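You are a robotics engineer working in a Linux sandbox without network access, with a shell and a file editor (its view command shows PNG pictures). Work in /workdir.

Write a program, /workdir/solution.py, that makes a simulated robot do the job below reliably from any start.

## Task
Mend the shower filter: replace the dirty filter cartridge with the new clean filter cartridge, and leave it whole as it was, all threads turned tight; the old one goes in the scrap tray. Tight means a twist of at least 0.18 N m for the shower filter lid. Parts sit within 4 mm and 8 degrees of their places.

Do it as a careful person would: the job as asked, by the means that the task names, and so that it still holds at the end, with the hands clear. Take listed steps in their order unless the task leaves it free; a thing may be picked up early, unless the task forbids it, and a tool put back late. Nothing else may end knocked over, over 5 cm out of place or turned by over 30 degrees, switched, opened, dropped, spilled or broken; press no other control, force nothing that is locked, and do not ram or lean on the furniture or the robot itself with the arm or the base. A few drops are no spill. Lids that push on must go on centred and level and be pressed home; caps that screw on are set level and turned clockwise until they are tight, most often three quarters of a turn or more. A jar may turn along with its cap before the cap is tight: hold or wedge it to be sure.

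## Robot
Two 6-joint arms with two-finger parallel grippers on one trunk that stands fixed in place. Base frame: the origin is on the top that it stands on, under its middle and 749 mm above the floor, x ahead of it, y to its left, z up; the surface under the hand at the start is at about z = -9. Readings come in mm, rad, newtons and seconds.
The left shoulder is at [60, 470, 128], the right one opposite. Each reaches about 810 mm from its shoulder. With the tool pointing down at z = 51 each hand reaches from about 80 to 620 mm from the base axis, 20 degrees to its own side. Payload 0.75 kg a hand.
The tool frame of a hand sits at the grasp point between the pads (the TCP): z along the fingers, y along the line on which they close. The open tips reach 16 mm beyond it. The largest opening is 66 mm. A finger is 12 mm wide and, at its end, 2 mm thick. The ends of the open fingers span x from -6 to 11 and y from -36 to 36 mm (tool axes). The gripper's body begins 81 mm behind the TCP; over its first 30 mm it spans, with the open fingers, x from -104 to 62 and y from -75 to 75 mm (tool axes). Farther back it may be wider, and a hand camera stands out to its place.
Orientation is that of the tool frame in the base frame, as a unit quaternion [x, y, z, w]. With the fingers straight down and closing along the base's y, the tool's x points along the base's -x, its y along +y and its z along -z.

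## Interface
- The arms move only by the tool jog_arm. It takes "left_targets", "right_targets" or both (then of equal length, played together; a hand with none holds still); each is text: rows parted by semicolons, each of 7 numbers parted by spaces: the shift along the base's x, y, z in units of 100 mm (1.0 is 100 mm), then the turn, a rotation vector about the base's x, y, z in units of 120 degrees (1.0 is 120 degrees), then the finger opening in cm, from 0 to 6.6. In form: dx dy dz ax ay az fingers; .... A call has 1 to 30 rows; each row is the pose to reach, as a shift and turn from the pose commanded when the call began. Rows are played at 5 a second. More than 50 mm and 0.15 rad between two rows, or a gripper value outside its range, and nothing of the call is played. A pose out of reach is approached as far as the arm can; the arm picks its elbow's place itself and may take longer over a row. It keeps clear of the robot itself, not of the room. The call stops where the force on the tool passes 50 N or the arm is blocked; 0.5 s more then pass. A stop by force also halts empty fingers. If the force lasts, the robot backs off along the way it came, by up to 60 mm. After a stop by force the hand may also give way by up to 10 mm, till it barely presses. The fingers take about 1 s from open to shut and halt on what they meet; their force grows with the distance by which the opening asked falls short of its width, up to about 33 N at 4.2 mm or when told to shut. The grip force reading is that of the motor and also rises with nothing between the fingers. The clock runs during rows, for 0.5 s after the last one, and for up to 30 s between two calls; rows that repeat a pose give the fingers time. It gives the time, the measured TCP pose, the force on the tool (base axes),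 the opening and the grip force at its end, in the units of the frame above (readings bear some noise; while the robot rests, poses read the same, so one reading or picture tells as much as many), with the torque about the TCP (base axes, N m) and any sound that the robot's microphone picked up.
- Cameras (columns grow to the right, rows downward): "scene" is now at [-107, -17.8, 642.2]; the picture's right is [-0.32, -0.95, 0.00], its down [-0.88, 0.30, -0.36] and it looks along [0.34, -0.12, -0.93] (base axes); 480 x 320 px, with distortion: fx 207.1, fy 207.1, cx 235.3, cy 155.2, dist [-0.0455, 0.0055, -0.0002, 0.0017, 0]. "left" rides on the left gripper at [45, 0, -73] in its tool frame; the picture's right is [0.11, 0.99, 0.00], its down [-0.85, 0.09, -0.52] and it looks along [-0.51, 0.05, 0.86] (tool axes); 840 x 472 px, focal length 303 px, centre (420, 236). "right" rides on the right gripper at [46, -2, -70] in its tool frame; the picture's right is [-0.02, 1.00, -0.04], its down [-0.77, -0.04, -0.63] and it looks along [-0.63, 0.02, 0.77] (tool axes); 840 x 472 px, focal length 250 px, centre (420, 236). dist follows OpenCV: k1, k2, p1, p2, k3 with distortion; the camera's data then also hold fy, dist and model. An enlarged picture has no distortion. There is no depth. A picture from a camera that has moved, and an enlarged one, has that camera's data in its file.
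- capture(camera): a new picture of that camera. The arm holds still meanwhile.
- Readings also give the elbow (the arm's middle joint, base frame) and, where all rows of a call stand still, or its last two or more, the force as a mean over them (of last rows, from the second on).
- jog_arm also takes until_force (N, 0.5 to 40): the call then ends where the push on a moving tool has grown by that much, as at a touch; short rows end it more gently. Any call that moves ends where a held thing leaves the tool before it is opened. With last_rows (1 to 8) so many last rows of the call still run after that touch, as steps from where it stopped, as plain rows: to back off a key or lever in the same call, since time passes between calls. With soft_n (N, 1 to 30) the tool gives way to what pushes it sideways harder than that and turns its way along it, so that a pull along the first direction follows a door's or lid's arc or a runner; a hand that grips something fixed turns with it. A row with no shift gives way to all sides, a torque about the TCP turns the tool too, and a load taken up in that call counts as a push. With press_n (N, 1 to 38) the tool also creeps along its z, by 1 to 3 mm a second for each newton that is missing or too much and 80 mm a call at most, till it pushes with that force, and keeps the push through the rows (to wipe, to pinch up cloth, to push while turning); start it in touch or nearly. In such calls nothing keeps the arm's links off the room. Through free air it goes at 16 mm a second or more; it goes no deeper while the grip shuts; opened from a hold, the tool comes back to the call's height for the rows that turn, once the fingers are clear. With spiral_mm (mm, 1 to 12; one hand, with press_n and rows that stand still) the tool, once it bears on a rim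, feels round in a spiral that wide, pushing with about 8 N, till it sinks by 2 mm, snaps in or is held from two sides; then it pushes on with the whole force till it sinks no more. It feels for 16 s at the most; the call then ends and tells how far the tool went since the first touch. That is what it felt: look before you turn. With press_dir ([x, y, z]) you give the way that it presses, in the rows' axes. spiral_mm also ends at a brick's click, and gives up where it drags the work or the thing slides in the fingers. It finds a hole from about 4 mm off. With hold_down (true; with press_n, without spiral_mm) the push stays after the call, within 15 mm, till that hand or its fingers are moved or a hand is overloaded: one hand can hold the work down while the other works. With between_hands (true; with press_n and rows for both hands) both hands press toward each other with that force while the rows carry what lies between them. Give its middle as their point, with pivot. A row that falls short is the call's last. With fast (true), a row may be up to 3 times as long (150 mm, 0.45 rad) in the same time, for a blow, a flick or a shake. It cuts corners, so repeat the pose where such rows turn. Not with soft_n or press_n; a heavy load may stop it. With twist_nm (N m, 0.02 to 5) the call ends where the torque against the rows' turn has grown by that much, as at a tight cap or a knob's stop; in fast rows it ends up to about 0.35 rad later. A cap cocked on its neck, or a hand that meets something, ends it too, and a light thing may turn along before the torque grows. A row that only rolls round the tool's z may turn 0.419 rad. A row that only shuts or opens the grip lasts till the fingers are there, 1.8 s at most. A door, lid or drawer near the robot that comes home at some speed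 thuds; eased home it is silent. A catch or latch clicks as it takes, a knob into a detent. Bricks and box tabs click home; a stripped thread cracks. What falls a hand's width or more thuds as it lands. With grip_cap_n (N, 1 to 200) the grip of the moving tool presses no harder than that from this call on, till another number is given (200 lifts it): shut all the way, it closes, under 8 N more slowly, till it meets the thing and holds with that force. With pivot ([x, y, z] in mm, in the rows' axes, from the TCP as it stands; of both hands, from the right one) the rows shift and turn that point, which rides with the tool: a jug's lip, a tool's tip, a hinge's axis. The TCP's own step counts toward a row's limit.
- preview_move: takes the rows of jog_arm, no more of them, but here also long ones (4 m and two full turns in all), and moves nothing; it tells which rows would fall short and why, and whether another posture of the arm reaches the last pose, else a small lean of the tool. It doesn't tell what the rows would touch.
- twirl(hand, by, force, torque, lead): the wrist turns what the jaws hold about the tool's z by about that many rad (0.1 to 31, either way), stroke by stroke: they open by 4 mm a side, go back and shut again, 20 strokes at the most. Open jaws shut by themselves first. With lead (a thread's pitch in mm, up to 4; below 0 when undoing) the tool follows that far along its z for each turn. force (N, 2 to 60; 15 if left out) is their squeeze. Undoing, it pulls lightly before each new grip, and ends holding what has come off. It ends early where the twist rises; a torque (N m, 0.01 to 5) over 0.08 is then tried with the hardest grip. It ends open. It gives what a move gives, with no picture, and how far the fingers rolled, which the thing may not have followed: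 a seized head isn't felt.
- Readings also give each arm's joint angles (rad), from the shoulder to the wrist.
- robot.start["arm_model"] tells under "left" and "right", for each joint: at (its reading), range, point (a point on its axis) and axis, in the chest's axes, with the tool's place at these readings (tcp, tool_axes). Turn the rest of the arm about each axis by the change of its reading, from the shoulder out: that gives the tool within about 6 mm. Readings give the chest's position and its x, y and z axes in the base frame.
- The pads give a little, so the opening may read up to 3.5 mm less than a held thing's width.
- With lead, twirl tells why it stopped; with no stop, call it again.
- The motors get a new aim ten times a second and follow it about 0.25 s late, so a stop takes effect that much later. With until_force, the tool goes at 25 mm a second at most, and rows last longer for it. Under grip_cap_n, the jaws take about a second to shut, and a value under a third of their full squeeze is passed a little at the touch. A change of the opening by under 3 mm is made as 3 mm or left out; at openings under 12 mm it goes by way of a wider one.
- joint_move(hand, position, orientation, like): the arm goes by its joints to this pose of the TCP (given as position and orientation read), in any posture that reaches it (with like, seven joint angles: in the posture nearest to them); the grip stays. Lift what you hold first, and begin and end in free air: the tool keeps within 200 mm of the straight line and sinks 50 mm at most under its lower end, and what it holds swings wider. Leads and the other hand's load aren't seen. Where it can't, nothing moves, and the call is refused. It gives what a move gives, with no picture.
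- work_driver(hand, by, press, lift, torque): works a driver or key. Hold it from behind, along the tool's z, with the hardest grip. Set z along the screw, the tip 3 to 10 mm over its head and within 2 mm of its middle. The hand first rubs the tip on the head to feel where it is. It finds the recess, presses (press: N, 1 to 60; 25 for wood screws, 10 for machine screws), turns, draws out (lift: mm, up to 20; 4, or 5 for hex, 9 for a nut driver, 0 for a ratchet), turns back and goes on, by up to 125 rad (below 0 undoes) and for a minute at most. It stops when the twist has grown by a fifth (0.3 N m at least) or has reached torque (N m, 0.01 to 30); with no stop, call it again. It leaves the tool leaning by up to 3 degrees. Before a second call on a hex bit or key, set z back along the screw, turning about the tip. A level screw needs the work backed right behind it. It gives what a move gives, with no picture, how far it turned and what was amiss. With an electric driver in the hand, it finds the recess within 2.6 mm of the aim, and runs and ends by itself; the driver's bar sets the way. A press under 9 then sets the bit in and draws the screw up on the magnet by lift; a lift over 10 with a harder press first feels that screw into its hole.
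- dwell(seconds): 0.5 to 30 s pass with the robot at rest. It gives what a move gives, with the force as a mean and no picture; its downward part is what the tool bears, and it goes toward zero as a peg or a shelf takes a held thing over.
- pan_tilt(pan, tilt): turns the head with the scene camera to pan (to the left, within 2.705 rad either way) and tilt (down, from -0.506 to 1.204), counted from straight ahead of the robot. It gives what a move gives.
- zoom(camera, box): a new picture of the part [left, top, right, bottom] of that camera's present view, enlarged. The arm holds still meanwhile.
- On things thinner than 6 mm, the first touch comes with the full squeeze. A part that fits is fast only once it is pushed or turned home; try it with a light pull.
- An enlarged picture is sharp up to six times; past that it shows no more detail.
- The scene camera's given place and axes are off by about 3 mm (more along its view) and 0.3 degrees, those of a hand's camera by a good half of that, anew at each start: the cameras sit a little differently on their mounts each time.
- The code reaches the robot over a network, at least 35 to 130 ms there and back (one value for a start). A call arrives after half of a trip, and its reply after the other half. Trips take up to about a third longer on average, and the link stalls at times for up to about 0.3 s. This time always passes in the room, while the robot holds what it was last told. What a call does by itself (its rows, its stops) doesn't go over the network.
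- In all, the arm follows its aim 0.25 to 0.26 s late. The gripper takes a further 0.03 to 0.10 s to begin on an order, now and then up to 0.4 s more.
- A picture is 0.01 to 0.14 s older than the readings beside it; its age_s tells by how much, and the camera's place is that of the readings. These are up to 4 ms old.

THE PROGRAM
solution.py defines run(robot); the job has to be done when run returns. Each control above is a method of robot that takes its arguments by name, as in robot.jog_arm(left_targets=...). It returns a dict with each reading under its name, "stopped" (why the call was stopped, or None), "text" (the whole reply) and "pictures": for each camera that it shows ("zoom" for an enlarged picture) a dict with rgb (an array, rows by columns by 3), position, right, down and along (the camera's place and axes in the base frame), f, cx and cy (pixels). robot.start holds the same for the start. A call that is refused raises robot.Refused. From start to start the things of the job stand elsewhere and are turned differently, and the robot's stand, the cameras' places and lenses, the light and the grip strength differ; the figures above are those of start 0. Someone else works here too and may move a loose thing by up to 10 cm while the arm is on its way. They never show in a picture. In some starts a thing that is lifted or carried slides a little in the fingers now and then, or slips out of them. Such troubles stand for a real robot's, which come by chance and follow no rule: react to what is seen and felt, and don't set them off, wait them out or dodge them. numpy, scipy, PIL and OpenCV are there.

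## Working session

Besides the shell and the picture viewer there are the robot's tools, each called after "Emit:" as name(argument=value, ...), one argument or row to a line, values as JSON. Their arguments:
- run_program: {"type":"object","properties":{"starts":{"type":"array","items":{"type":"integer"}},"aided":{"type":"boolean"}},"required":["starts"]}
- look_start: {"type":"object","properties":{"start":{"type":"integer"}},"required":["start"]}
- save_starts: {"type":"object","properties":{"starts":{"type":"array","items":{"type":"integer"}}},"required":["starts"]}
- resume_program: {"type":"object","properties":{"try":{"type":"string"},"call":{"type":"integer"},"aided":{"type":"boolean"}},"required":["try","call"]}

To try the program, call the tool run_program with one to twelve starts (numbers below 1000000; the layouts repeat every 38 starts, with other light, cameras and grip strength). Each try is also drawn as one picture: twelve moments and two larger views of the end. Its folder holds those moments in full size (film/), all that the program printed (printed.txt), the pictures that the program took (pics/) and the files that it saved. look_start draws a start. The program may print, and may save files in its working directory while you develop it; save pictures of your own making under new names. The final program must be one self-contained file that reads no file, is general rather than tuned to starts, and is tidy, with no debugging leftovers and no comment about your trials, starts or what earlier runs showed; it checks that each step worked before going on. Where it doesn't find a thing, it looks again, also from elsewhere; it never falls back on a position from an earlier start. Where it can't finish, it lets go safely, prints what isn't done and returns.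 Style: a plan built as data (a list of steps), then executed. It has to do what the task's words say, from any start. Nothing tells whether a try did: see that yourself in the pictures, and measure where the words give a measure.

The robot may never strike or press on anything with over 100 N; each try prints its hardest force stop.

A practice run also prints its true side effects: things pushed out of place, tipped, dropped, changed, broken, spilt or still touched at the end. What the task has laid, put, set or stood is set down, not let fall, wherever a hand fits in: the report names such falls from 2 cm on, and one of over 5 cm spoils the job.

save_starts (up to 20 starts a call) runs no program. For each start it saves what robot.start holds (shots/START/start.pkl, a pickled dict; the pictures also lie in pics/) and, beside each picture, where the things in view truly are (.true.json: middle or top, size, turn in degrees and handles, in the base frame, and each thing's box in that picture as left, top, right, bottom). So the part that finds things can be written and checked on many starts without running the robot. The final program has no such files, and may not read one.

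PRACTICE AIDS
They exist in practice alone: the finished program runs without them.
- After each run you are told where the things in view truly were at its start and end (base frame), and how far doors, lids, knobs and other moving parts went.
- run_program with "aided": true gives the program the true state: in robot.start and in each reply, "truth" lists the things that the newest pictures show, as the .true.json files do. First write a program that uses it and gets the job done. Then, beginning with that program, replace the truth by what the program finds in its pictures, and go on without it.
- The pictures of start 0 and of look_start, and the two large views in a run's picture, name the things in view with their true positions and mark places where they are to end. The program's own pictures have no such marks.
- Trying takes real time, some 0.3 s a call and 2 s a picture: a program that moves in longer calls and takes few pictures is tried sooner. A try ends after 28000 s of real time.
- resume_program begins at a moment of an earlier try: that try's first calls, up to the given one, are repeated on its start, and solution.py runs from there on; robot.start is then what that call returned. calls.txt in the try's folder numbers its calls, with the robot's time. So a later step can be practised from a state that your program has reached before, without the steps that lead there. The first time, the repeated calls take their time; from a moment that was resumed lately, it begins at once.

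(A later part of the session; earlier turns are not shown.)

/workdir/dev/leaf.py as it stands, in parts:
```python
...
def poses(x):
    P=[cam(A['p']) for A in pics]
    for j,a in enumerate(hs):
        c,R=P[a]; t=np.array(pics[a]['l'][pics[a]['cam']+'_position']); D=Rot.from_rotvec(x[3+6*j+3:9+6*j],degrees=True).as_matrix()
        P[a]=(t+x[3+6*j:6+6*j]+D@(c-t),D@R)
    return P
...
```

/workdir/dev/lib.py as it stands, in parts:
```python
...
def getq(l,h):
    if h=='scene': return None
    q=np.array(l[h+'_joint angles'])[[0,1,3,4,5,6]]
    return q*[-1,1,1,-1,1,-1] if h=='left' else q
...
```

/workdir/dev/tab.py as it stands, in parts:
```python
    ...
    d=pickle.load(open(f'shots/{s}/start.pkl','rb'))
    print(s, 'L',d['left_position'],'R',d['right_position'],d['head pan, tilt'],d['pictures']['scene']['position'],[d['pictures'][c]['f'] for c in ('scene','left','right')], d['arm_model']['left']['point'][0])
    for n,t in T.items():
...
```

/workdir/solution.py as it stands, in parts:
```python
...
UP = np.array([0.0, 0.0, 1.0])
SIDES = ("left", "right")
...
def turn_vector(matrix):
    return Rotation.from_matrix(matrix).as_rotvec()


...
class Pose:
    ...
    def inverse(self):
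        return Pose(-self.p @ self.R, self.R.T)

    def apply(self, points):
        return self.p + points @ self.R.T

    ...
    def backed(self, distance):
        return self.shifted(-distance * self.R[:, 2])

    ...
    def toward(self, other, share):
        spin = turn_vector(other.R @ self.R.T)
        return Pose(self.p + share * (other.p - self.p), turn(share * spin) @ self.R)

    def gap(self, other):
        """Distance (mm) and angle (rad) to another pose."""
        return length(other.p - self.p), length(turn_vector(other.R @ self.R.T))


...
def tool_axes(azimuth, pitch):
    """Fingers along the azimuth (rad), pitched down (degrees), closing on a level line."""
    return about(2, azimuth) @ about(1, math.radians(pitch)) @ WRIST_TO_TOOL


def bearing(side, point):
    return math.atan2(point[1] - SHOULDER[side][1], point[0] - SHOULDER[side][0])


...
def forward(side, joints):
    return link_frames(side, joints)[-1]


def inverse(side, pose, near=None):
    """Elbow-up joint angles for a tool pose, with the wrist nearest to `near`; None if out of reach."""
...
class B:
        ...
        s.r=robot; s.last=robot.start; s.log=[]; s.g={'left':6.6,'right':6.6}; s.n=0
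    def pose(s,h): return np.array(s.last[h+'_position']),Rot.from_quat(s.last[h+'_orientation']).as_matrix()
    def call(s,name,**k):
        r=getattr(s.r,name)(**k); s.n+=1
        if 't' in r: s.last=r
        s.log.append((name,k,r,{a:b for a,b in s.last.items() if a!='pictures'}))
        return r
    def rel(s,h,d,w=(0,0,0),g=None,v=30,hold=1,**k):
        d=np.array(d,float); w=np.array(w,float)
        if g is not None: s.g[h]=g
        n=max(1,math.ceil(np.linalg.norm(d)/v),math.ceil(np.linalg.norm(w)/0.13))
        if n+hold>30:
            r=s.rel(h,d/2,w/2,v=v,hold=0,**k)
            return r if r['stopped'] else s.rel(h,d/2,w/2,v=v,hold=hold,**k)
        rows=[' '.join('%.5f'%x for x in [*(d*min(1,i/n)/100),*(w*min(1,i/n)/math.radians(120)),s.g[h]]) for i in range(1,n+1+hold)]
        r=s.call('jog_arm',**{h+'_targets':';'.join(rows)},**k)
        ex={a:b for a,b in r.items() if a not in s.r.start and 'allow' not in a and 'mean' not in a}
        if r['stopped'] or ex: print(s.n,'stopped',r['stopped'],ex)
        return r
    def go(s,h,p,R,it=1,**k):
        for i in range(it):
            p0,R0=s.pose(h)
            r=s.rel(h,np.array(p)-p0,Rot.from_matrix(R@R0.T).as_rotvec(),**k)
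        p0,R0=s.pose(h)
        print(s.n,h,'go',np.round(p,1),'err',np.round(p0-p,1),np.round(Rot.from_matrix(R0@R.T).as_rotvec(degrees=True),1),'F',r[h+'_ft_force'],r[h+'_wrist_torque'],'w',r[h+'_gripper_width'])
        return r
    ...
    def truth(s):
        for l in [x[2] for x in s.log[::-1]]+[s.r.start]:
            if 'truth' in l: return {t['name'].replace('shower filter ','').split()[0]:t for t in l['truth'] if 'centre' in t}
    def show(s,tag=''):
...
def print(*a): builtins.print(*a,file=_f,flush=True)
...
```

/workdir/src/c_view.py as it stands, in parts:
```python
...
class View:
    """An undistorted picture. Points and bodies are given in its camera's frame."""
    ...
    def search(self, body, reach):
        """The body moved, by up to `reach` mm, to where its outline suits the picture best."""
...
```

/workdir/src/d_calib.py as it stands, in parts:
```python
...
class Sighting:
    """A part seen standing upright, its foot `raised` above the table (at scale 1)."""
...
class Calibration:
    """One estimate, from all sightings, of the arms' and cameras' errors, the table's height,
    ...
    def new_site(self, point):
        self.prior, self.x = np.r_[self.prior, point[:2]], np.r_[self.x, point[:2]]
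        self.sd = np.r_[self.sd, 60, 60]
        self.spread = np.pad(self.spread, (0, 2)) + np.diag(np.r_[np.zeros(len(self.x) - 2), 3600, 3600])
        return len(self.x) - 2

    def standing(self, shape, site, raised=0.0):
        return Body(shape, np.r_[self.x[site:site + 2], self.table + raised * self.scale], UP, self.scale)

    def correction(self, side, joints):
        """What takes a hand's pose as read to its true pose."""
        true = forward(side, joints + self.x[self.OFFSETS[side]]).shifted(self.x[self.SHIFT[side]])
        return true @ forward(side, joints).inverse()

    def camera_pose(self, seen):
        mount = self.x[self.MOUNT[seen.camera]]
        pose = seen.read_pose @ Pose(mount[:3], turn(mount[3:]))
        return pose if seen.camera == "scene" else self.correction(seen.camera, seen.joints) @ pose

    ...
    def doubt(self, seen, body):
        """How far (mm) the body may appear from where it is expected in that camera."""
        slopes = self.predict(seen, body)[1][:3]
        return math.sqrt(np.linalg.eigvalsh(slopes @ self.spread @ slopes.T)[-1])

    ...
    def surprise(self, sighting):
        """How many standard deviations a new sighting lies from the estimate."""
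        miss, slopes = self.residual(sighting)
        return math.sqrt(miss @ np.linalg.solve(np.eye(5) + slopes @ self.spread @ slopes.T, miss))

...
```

```bash
cd /workdir && cat > src/e_arm.py <<'E'
# ---------------------------------------------------------------- the arms

WIDE_OPEN = 66.0
PAD = np.array([2.5, 0.0, 6.0])         # middle of the finger pads, in the tool frame
FINGER_TIP = 16.0
DEAD_BAND = np.radians([0.22, 0.38, 0.28, 0, 0, 0])


class Trouble(Exception):
    """A step did not work out."""


class Arm:
    """One arm, moved by true (calibrated) poses."""

    def __init__(self, rig, side):
        self.rig, self.side = rig, side
        self.opening = WIDE_OPEN
        self.slack = np.zeros(6)        # where each joint's aim stands within its friction

    def read(self, name):
        return np.array(self.rig.readings[f"{self.side}_{name}"], float)

    @property
    def joints(self):
        angles = self.read("joint angles")[[0, 1, 3, 4, 5, 6]]
        return angles * [-1, 1, 1, -1, 1, -1] if self.side == "left" else angles

    @property
    def read_pose(self):
        return Pose(self.read("position"), Rotation.from_quat(self.read("orientation")).as_matrix())

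    @property
    def pose(self):
        return self.rig.calibration.correction(self.side, self.joints) @ self.read_pose

    @property
    def width(self):
        return float(self.read("gripper_width"))

    def jog(self, rows, **options):
        """Play rows of (shift in mm, turn in rad), counted from the present aim."""
        before = self.joints
        text = ";".join(" ".join(f"{v:.5f}" for v in (*row[:3] / 100, *np.degrees(row[3:]) / 120,
                                                      self.opening / 10)) for row in np.array(rows, float))
        reply = self.rig.call("jog_arm", **{f"{self.side}_targets": text}, **options)
        moved = self.joints - before
        self.slack = np.where(np.abs(moved) > 0.003, DEAD_BAND * np.sign(moved), self.slack)
        return reply

    def follow(self, poses, rest=1, **options):
        """Go through true poses, one a row, taking up each joint's friction where it turns back."""
        calibration = self.rig.calibration
        for first in range(0, len(poses), 28):
            start, joints, slack, rows = self.read_pose, self.joints, self.slack, []
            previous = inverse(self.side, start, joints)
            for pose in poses[first:first + 28]:
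                for _ in range(2):
                    aim = calibration.correction(self.side, joints).inverse() @ pose
                    solved = inverse(self.side, aim, joints)
                    joints = joints if solved is None else solved
                if solved is not None and previous is not None:
                    slack = np.clip(slack + 2.5 * (solved - previous), -DEAD_BAND, DEAD_BAND)
                previous = solved
                aim = forward(self.side, joints + slack - self.slack) @ forward(self.side, joints).inverse() @ aim
                rows.append(np.r_[aim.p - start.p, turn_vector(aim.R @ start.R.T)])
            self.slack = slack
            reply = self.jog(rows + rows[-1:] * (rest if first + 28 >= len(poses) else 0), **options)
            if reply["stopped"]:
                break
        return reply

    def line(self, goal, step=20.0, **options):
        start = self.pose
        distance, angle = start.gap(goal)
        count = max(1, math.ceil(distance / step), math.ceil(angle / 0.1))
        return self.follow([start.toward(goal, (i + 1) / count) for i in range(count)], **options)

    def settle(self, goal, within=1.0, tries=7):
        """Creep onto a nearby pose; tells whether the hand got there."""
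        for attempt in range(tries + 1):
            distance, angle = self.pose.gap(goal)
            if distance < within * (1 + 0.1 * attempt) and angle < 0.008 * max(1.0, within):
                return True
            if attempt < tries:
                self.line(goal)
        return False

    def fingers(self, opening, **options):
        self.opening = float(np.clip(opening, 0, WIDE_OPEN))
        return self.jog(np.zeros((3, 6)), **options)


class Rig:
    """The robot, its newest readings and its calibration."""

    def __init__(self, robot):
        self.robot, self.readings = robot, robot.start
        self.calibration = Calibration()
        self.arms = {side: Arm(self, side) for side in SIDES}
        self.lenses = {name: View(picture, name) for name, picture in robot.start["pictures"].items()}
        self.mounts = {side: self.arms[side].read_pose.inverse() @ self.lenses[side].read_pose for side in SIDES}

    def call(self, control, **arguments):
        reply = getattr(self.robot, control)(**arguments)
        if "left_position" in reply:
            self.readings = reply
        return reply

    def lens(self, camera):
        """The camera's full view as it stands now (its picture is an old one)."""
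        lens = self.lenses[camera]
        if camera != "scene":
            lens.joints, lens.read_pose = self.arms[camera].joints, self.arms[camera].read_pose @ self.mounts[camera]
        return lens

    def picture(self, camera, points=None, margin=0.0):
        """A new picture, enlarged on these points and `margin` mm around them."""
        lens = self.lens(camera)
        low, high = np.zeros(2), lens.size
        if points is not None:
            seen = self.calibration.camera_pose(lens).inverse().apply(np.atleast_2d(points))
            pixels, border = lens.pixels(seen), margin * lens.f / np.maximum(seen[:, 2:], 30)
            low, high = np.clip([(pixels - border).min(0), (pixels + border).max(0)], 0, lens.size)
            finest = 1 / 6 if camera == "scene" else lens.f / max(seen[:, 2].mean(), 30) / 3.5
            half = lens.size / 2 * min(1.0, max(finest, 1 / 6, *((high - low) / lens.size)))
            middle = np.clip((low + high) / 2, half, lens.size - half)
            low, high = middle - half, middle + half
        if camera != "scene" and high[0] - low[0] > 0.9 * lens.size[0]:
            picture = self.call("capture", camera=camera)["pictures"][camera]
        else:
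            picture = self.call("zoom", camera=camera, box=[int(v) for v in (*low, *high)])["pictures"]["zoom"]
        return View(picture, camera, lens.joints)


E
cat > dev/spy.py <<'E'

import builtins, pickle, traceback
np.set_printoptions(precision=2,suppress=True,linewidth=200)
_out=open('out.txt','w')
def dprint(*a): builtins.print(*a,file=_out,flush=True)
class Spy:
    def __init__(s,robot):
        s.r=robot; s.start=robot.start; s.Refused=robot.Refused; s.log=[]; s.last=robot.start; s.T={}; s.shown={}
        s.note(robot.start)
    def note(s,r):
        for t in r.get('truth',[]):
            if 'centre' in t: s.T[t['name'].replace('shower filter ','').split()[0]]=t
        o=''
        for k,t in s.T.items():
            v='%d,%d,%d y%d t%d'%(*t['centre'],t['yaw'],t['tilt'])
            if s.shown.get(k)!=v: s.shown[k]=v; o+=f' | {k[:5]} {v}'
        return o
    def __getattr__(s,name):
        def f(**k):
            r=getattr(s.r,name)(**k)
            if 't' in r: s.last=r
            s.log.append((name,k,r,{a:b for a,b in s.last.items() if a!='pictures'}))
            o=f'{len(s.log)} {name[:5]} '+' '.join(f'{a}={np.round(b,2) if isinstance(b,(float,list)) else b}' for a,b in k.items() if 'targets' not in a and a!='box')
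            for h in ('left','right'):
                if h+'_targets' in k or k.get('hand')==h:
                    if h+'_targets' in k:
                        rows=k[h+'_targets'].split(';'); w=np.array(rows[-1].split(),float); o+=' %s n%d d(%.1f %.1f %.1f) r%.0f'%(h[0].upper(),len(rows),*w[:3]*100,np.linalg.norm(w[3:6])*120)
                    if 't' in r: o+=' -> (%.1f %.1f %.1f) q6 %.2f F(%.0f %.0f %.0f) Tz %.2f w%.1f g%.0f'%(*r[h+'_position'],r[h+'_joint angles'][6],*r[h+'_ft_force'],r[h+'_wrist_torque'][2],r[h+'_gripper_width'],r[h+'_grip_force'])
            ex={a:b for a,b in r.items() if a not in s.KEYS and 'allow' not in a and 'mean' not in a and 'times' not in a and not a.startswith(('left_','right_'))}
            if r['stopped']: o+=f' STOP {r["stopped"]}'
            if ex: o+=f' {ex}'
            dprint(o+s.note(r))
            return r
        return f
    KEYS={'stopped','text','t','chest position','chest axes','head pan, tilt','pictures','truth','taken','arm_model'}
    def save(s): pickle.dump((s.start,s.log),open('log.pkl','wb'))
E
cat > dev/exp1.py <<'E'
def sight(rig,cam,shape,site):
    cal=rig.calibration; w=cal.standing(shape,site); reach=4+2.5*cal.doubt(rig.lens(cam),w)
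    reach=min(reach,60)
    v=rig.picture(cam,[w.foot,w.top],w.radius+reach)
    f=v.fit(v.search(w.moved(cal.camera_pose(v).inverse()),reach))
    if f is None: dprint('  none'); return
    sg=Sighting(cam,v.joints,v.read_pose,f,site,0); su=cal.surprise(sg); dprint('  q %.2f su %.1f'%(f.quality,su))
    if su<6 and f.quality>.45: cal.add(sg)
def run(robot):
    robot=Spy(robot)
    try: main(robot)
    finally: robot.save()
def main(robot):
    rig=Rig(robot); cal=rig.calibration; T=robot.T; L,R=rig.arms['left'],rig.arms['right']
    cal.x[1]=T['clean']['size'][2]/95
    sf=cal.new_site(np.array(T['housing']['centre'])); sc=cal.new_site(np.array(T['clean']['centre']))
    sight(rig,'scene',FILTER,sf); sight(rig,'scene',CARTRIDGE,sc)
    F=lambda:cal.standing(FILTER,sf)
    az=bearing('left',F().foot)
    L.line(Pose(L.pose.p,tool_axes(az,90)))
    for a,pi,d in ((0,60,80),(0,80,60),(1.2,90,40),(-1.2,90,40)):
        L.line(Pose(F().top,tool_axes(az+a,pi)).backed(d)); sight(rig,'left',FILTER,sf)
    L.line(Pose(F().top+[0,200,100],tool_axes(az,90)))
    ha=math.radians(100); R.line(Pose(R.pose.p,tool_axes(bearing('right',R.pose.p),90)))
    for a,pi,d in ((80,65,90),(100,55,60)):
        R.line(Pose(F().top,tool_axes(math.radians(a),pi)).backed(d)); sight(rig,'right',FILTER,sf)
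    Rh=tool_axes(ha,16); G=lambda:Pose(F().at(50)-Rh@PAD,Rh)
    R.line(Pose(G().backed(80).p+[0,0,40],tool_axes(ha,35))); sight(rig,'right',FILTER,sf)
    R.line(G().backed(55)); R.settle(G().backed(50)); sight(rig,'right',FILTER,sf)
    dprint(cal.x[:2],cal.x[38:],np.degrees(cal.x[20:26]),cal.x[26:29],np.degrees(cal.x[29:35]),cal.x[35:38])
    R.settle(G().backed(30)); R.line(G(),step=5); R.settle(G()); rig.picture('right')
    R.fingers(0); rig.picture('right'); rig.picture('scene',F().middle,90)
    Rt=tool_axes(az,90); N=Pose(F().top+UP*5,Rt)
    L.line(N.backed(40)); L.fingers(36); L.settle(N.backed(25)); sight(rig,'left',FILTER,sf)
    N=Pose(F().top+UP*5,Rt); L.settle(N.backed(15)); L.line(N,step=5); L.settle(N); rig.picture('left')
    L.fingers(0); rig.picture('left'); rig.picture('right'); rig.picture('scene',F().top,140)
    for i in range(8):
        r=rig.call('twirl',hand='left',by=-3.0,force=33,lead=-2.5,torque=1.0)
        if L.width<23: break
    rig.picture('left'); rig.picture('right')
E
cat src/[a-e]_*.py dev/spy.py dev/exp1.py > solution.py
```

```text
(no output)
```

Emit:
run_program(
  starts=[1],
  aided=true,
)

```text
start 1: the program ran to its end; ended at 219 s after 60 calls; force stops 0; side effects: sf body is still touched; sf lid is still touched; picture: runs/009_start1/film.png
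truly, at the start (base frame, mm): shower filter housing middle [200.0, 39.0, 41.0], turned 75.0 degrees; clean filter cartridge middle [222.0, 189.0, 50.0], turned 126.0 degrees; shower filter lid middle [200.0, 39.0, 108.0], turned -173.0 degrees; dirty filter cartridge middle [200.0, 39.0, 65.0], turned 75.0 degrees; scrap tray top [88.0, -157.0, 3.0], turned 80.0 degrees; scrap tray middle [88.0, -157.0, 13.0], turned 80.0 degrees
truly, at the end (base frame, mm): shower filter housing middle [200.0, 39.0, 41.0], turned 75.0 degrees; clean filter cartridge middle [222.0, 189.0, 50.0], turned 126.0 degrees; shower filter lid middle [200.0, 40.0, 112.0], turned 89.0 degrees; dirty filter cartridge middle [200.0, 40.0, 65.0], turned 75.0 degrees; scrap tray top [88.0, -157.0, 3.0], turned 80.0 degrees; scrap tray middle [88.0, -157.0, 13.0], turned 80.0 degrees; leaflet middle [-220.0, 69.0, 132.0], turned 72.0 degrees
```

```bash
cd /workdir && ls . src dev runs && cat runs/009_start1/out.txt | head -100 && cat runs/009_start1/calls.txt | cut -c1-200
```

```text
.:
dev
pics
runs
shots
solution.py
src
start0

dev:
base.py
carve.py
ctl.py
exp1.py
fitk.py
fitk2.py
kin.py
leaf.py
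lib.py
m0.png
m12.png
m24.png
m36.png
mont.py
spy.py
t1.py
t2.py
t_008_zoom.png
t_048_right.png
t_091_left.png
t_143_left.png
tab.py
tex1.py
v.png

runs:
002_start1
004_start0
005_start0
006_start1
006_start12
006_start39
006_start9
007_start1
008_start1
008_start2
009_start1

src:
a_kin.py
b_parts.py
c_view.py
d_calib.py
e_arm.py
1 zoom camera=scene
  q 0.66 su 2.1
2 zoom camera=scene
  q 0.69 su 1.2
3 jog_a  L n14 d(-0.4 2.2 1.0) r72 -> (347.1 230.8 245.1) q6 -0.57 F(3 -4 -1) Tz 0.08 w65.9 g0
4 jog_a  L n13 d(-163.6 -156.4 -37.4) r30 -> (184.9 77.9 212.9) q6 0.01 F(2 0 6) Tz -0.06 w65.9 g0 | leafl -220,69,132 y72 t0
5 zoom camera=left
  q 0.60 su 1.2
6 jog_a  L n5 d(21.2 -25.4 -11.7) r22 -> (202.2 55.1 196.2) q6 0.00 F(-5 9 -5) Tz 0.06 w65.9 g0
7 zoom camera=left
  q 0.66 su 1.7
8 jog_a  L n13 d(3.4 -11.2 -13.6) r68 -> (205.4 43.2 182.4) q6 1.17 F(-4 11 -5) Tz -0.09 w65.9 g0
9 zoom camera=left
  q 0.58 su 2.0
10 jog_a  L n25 d(2.6 4.1 5.4) r136 -> (209.0 47.4 187.2) q6 -1.22 F(-5 12 -5) Tz 0.12 w65.9 g0
11 zoom camera=left
  q 0.59 su 1.8
12 jog_a  L n13 d(-9.0 199.8 56.7) r67 -> (202.4 241.3 247.8) q6 -0.26 F(3 -7 4) Tz -0.11 w65.9 g0
13 jog_a  R n11 d(-0.8 -1.1 1.8) r54 -> (338.8 -78.9 241.2) q6 -0.00 F(3 6 1) Tz -0.06 w65.9 g0
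14 jog_a  R n10 d(-147.4 79.8 -17.7) r36 -> (195.0 -3.7 224.5) q6 -0.14 F(3 12 3) Tz -0.03 w65.9 g0
15 zoom camera=right
  q 0.59 su 1.7
16 jog_a  R n6 d(15.4 9.6 -31.5) r24 -> (205.8 6.2 204.0) q6 -0.83 F(1 2 3) Tz 0.01 w65.9 g0
17 zoom camera=right
  q 0.58 su 2.8
18 jog_a  R n6 d(4.5 -53.1 -99.3) r15 -> (209.4 -46.2 105.3) q6 -1.89 F(-1 2 5) Tz -0.09 w65.9 g0
19 zoom camera=right
  q 0.66 su 3.5
20 jog_a  R n5 d(-11.1 32.4 -47.0) r20 -> (196.9 -18.3 53.6) q6 -2.67 F(-2 -4 4) Tz -0.02 w65.9 g0
21 jog_a  R n2 d(-0.4 11.3 15.4) r3 -> (200.2 -10.4 61.1) q6 -2.68 F(-1 -4 -3) Tz 0.05 w65.9 g0
22 jog_a  R n2 d(-4.0 -3.6 -3.5) r1 -> (199.3 -10.1 60.4) q6 -2.68 F(4 6 -7) Tz 0.03 w65.9 g0
23 jog_a  R n2 d(-1.4 -1.3 -0.2) r0 -> (198.0 -10.3 60.0) q6 -2.68 F(5 6 -6) Tz 0.13 w65.9 g0
24 zoom camera=right
  q 0.59 su 1.7
[-6.79  1.08] [199.62  37.98 222.99 190.34] [-0.61  0.18 -0.03 -0.06 -1.8  -1.47] [-3.05  0.92 -2.  ] [-0.89  0.52  0.46  2.25  1.85 -2.01] [ 3.17 -0.84  2.84]
25 jog_a  R n2 d(-2.7 19.5 -8.3) r1 -> (191.7 4.4 56.5) q6 -2.67 F(-3 -7 3) Tz 0.16 w65.9 g0
26 jog_a  R n2 d(5.0 2.3 -1.3) r0 -> (194.2 8.9 55.0) q6 -2.67 F(-4 -6 4) Tz -0.02 w65.9 g0
27 jog_a  R n2 d(0.0 -4.1 0.6) r0 -> (193.5 8.1 54.7) q6 -2.68 F(2 5 -2) Tz 0.01 w65.9 g0
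28 jog_a  R n7 d(-7.3 30.9 -7.9) r0 -> (191.3 34.0 48.3) q6 -2.68 F(-2 -7 3) Tz 0.15 w65.9 g0
29 jog_a  R n2 d(-2.4 1.8 -1.0) r0 -> (189.5 36.2 46.9) q6 -2.68 F(-2 -8 4) Tz 0.13 w65.9 g0 | lid 200,39,109 y-173 t0
30 captu camera=right
31 jog_a  R n3 d(0.0 0.0 0.0) r0 -> (187.2 36.9 46.4) q6 -2.67 F(-3 -7 5) Tz -0.09 w54.4 g33 | housi 201,39,41 y74 t0 | lid 201,39,109 y-174 t0 | dirty 201,39,65 y74 t0
32 captu camera=right
33 zoom camera=scene
34 jog_a  L n12 d(0.5 -200.3 -62.3) r1 -> (206.3 48.5 181.8) q6 -0.04 F(-4 12 -4) Tz -0.12 w65.9 g0
35 jog_a  L n3 d(0.0 0.0 0.0) r0 -> (206.1 48.2 181.8) q6 -0.04 F(-2 8 -2) Tz -0.10 w35.8 g0
36 jog_a  L n2 d(-1.5 -1.3 -11.1) r0 -> (205.8 44.1 176.5) q6 -0.03 F(2 -2 4) Tz -0.10 w35.8 g0
37 jog_a  L n2 d(2.1 1.6 -2.9) r1 -> (204.2 44.8 172.5) q6 -0.03 F(2 -4 3) Tz -0.13 w35.8 g0
38 jog_a  L n2 d(2.6 -1.7 4.0) r1 -> (203.6 45.7 172.7) q6 -0.03 F(-4 12 -3) Tz -0.09 w35.8 g0
39 jog_a  L n2 d(1.7 -0.8 1.4) r0 -> (205.8 44.5 173.0) q6 -0.03 F(-4 6 -3) Tz 0.01 w35.8 g0
40 zoom camera=left
  q 0.54 su 3.3
41 jog_a  L n2 d(-3.3 2.0 -10.0) r0 -> (206.6 44.6 164.0) q6 -0.03 F(3 -8 3) Tz -0.03 w35.8 g0
42 jog_a  L n2 d(-2.2 0.1 1.3) r0 -> (205.7 44.7 162.3) q6 -0.03 F(5 -10 2) Tz -0.02 w35.8 g0
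43 jog_a  L n2 d(1.7 -0.5 4.5) r1 -> (204.6 45.3 162.4) q6 -0.03 F(2 -5 -2) Tz 0.03 w35.8 g0
44 jog_a  L n2 d(2.8 -0.5 1.5) r0 -> (204.3 45.4 162.5) q6 -0.03 F(-1 2 -5) Tz -0.05 w35.8 g0
45 jog_a  L n2 d(1.2 -0.4 1.3) r0 -> (205.2 44.1 165.4) q6 -0.03 F(-2 2 -4) Tz -0.11 w35.8 g0
46 jog_a  L n2 d(-0.5 3.0 -4.3) r1 -> (205.9 43.5 163.9) q6 -0.03 F(4 -12 2) Tz -0.07 w35.8 g0
47 jog_a  L n5 d(-0.4 1.2 -21.0) r1 -> (205.5 47.0 148.1) q6 -0.02 F(-0 -2 1) Tz -0.11 w35.8 g0
48 jog_a  L n2 d(0.4 -4.4 3.3) r1 -> (205.3 46.5 151.2) q6 -0.02 F(-5 11 -4) Tz 0.08 w35.8 g0
49 jog_a  L n2 d(-0.7 -1.8 -2.7) r0 -> (205.1 45.6 148.6) q6 -0.03 F(-5 10 -2) Tz 0.13 w35.8 g0
50 captu camera=left
51 jog_a  L n3 d(0.0 0.0 0.0) r0 -> (206.6 44.2 148.4) q6 -0.03 F(1 0 2) Tz -0.03 w19.5 g33
52 captu camera=left
53 captu camera=right
54 zoom camera=scene
55 twirl hand=left by=-3.0 force=33 lead=-2.5 torque=1.0 -> (206.3 45.7 149.5) q6 2.05 F(2 -4 1) Tz -0.01 w31.4 g0 {'fingers rolled': -3.002, 'strokes': 3} | lid 201,39,110 y-3 t0
56 twirl hand=left by=-3.0 force=33 lead=-2.5 torque=1.0 -> (205.9 45.6 151.3) q6 2.28 F(3 -8 2) Tz 0.06 w31.7 g0 {'fingers rolled': -3.002, 'strokes': 4} | housi 201,39,41 y75 t0 | lid 201,40,111 y166 t0
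57 twirl hand=left by=-3.0 force=33 lead=-2.5 torque=1.0 -> (206.8 46.8 153.2) q6 1.61 F(0 -3 1) Tz 0.00 w31.7 g0 STOP it turns too hard, or the strokes slip, at about 0.26 N m {'fingers rolled': -2.478, 'strokes': 6} | housi 200,40,41 y75 t1 | lid 200,40,112 y-14 t1 | dirty 200,40,66 y75 t1
58 twirl hand=left by=-3.0 force=33 lead=-2.5 torque=1.0 -> (205.1 47.4 153.9) q6 2.64 F(3 -8 2) Tz -0.19 w19.5 g33 STOP the arm has no room for the strokes {'fingers rolled': -1.815, 'strokes': 4} | housi 200,39,41 y75 t1 | lid 200,40,112 y89 t1 | dirty 200,40,65 y75 t1
59 captu camera=left
60 captu camera=right
1 0.1 s zoom
2 0.3 s zoom
3 3.7 s jog_arm
4 6.9 s jog_arm
5 7.0 s zoom
6 9.3 s jog_arm
7 9.3 s zoom
8 12.7 s jog_arm
9 12.8 s zoom
10 18.5 s jog_arm
11 18.6 s zoom
12 21.9 s jog_arm
13 24.7 s jog_arm
14 27.3 s jog_arm
15 27.4 s zoom
16 29.8 s jog_arm
17 29.9 s zoom
18 31.8 s jog_arm
19 31.9 s zoom
20 33.8 s jog_arm
21 34.8 s jog_arm
22 35.8 s jog_arm
23 36.8 s jog_arm
24 36.9 s zoom
25 38.1 s jog_arm
26 39.1 s jog_arm
27 40.1 s jog_arm
28 42.1 s jog_arm
29 43.1 s jog_arm
30 43.1 s capture
31 44.5 s jog_arm
32 44.6 s capture
33 44.7 s zoom
34 47.7 s jog_arm
35 49.3 s jog_arm
36 50.4 s jog_arm
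37 51.3 s jog_arm
38 52.3 s jog_arm
39 53.3 s jog_arm
40 53.4 s zoom
41 54.5 s jog_arm
42 55.5 s jog_arm
43 56.5 s jog_arm
44 57.6 s jog_arm
45 58.6 s jog_arm
46 59.5 s jog_arm
47 61.1 s jog_arm
48 62.1 s jog_arm
49 63.1 s jog_arm
50 63.2 s capture
51 64.6 s jog_arm
52 64.7 s capture
53 64.8 s capture
54 64.8 s zoom
55 86.1 s twirl
56 124.0 s twirl
57 180.9 s twirl
58 219.2 s twirl
59 219.3 s capture
60 219.4 s capture
```

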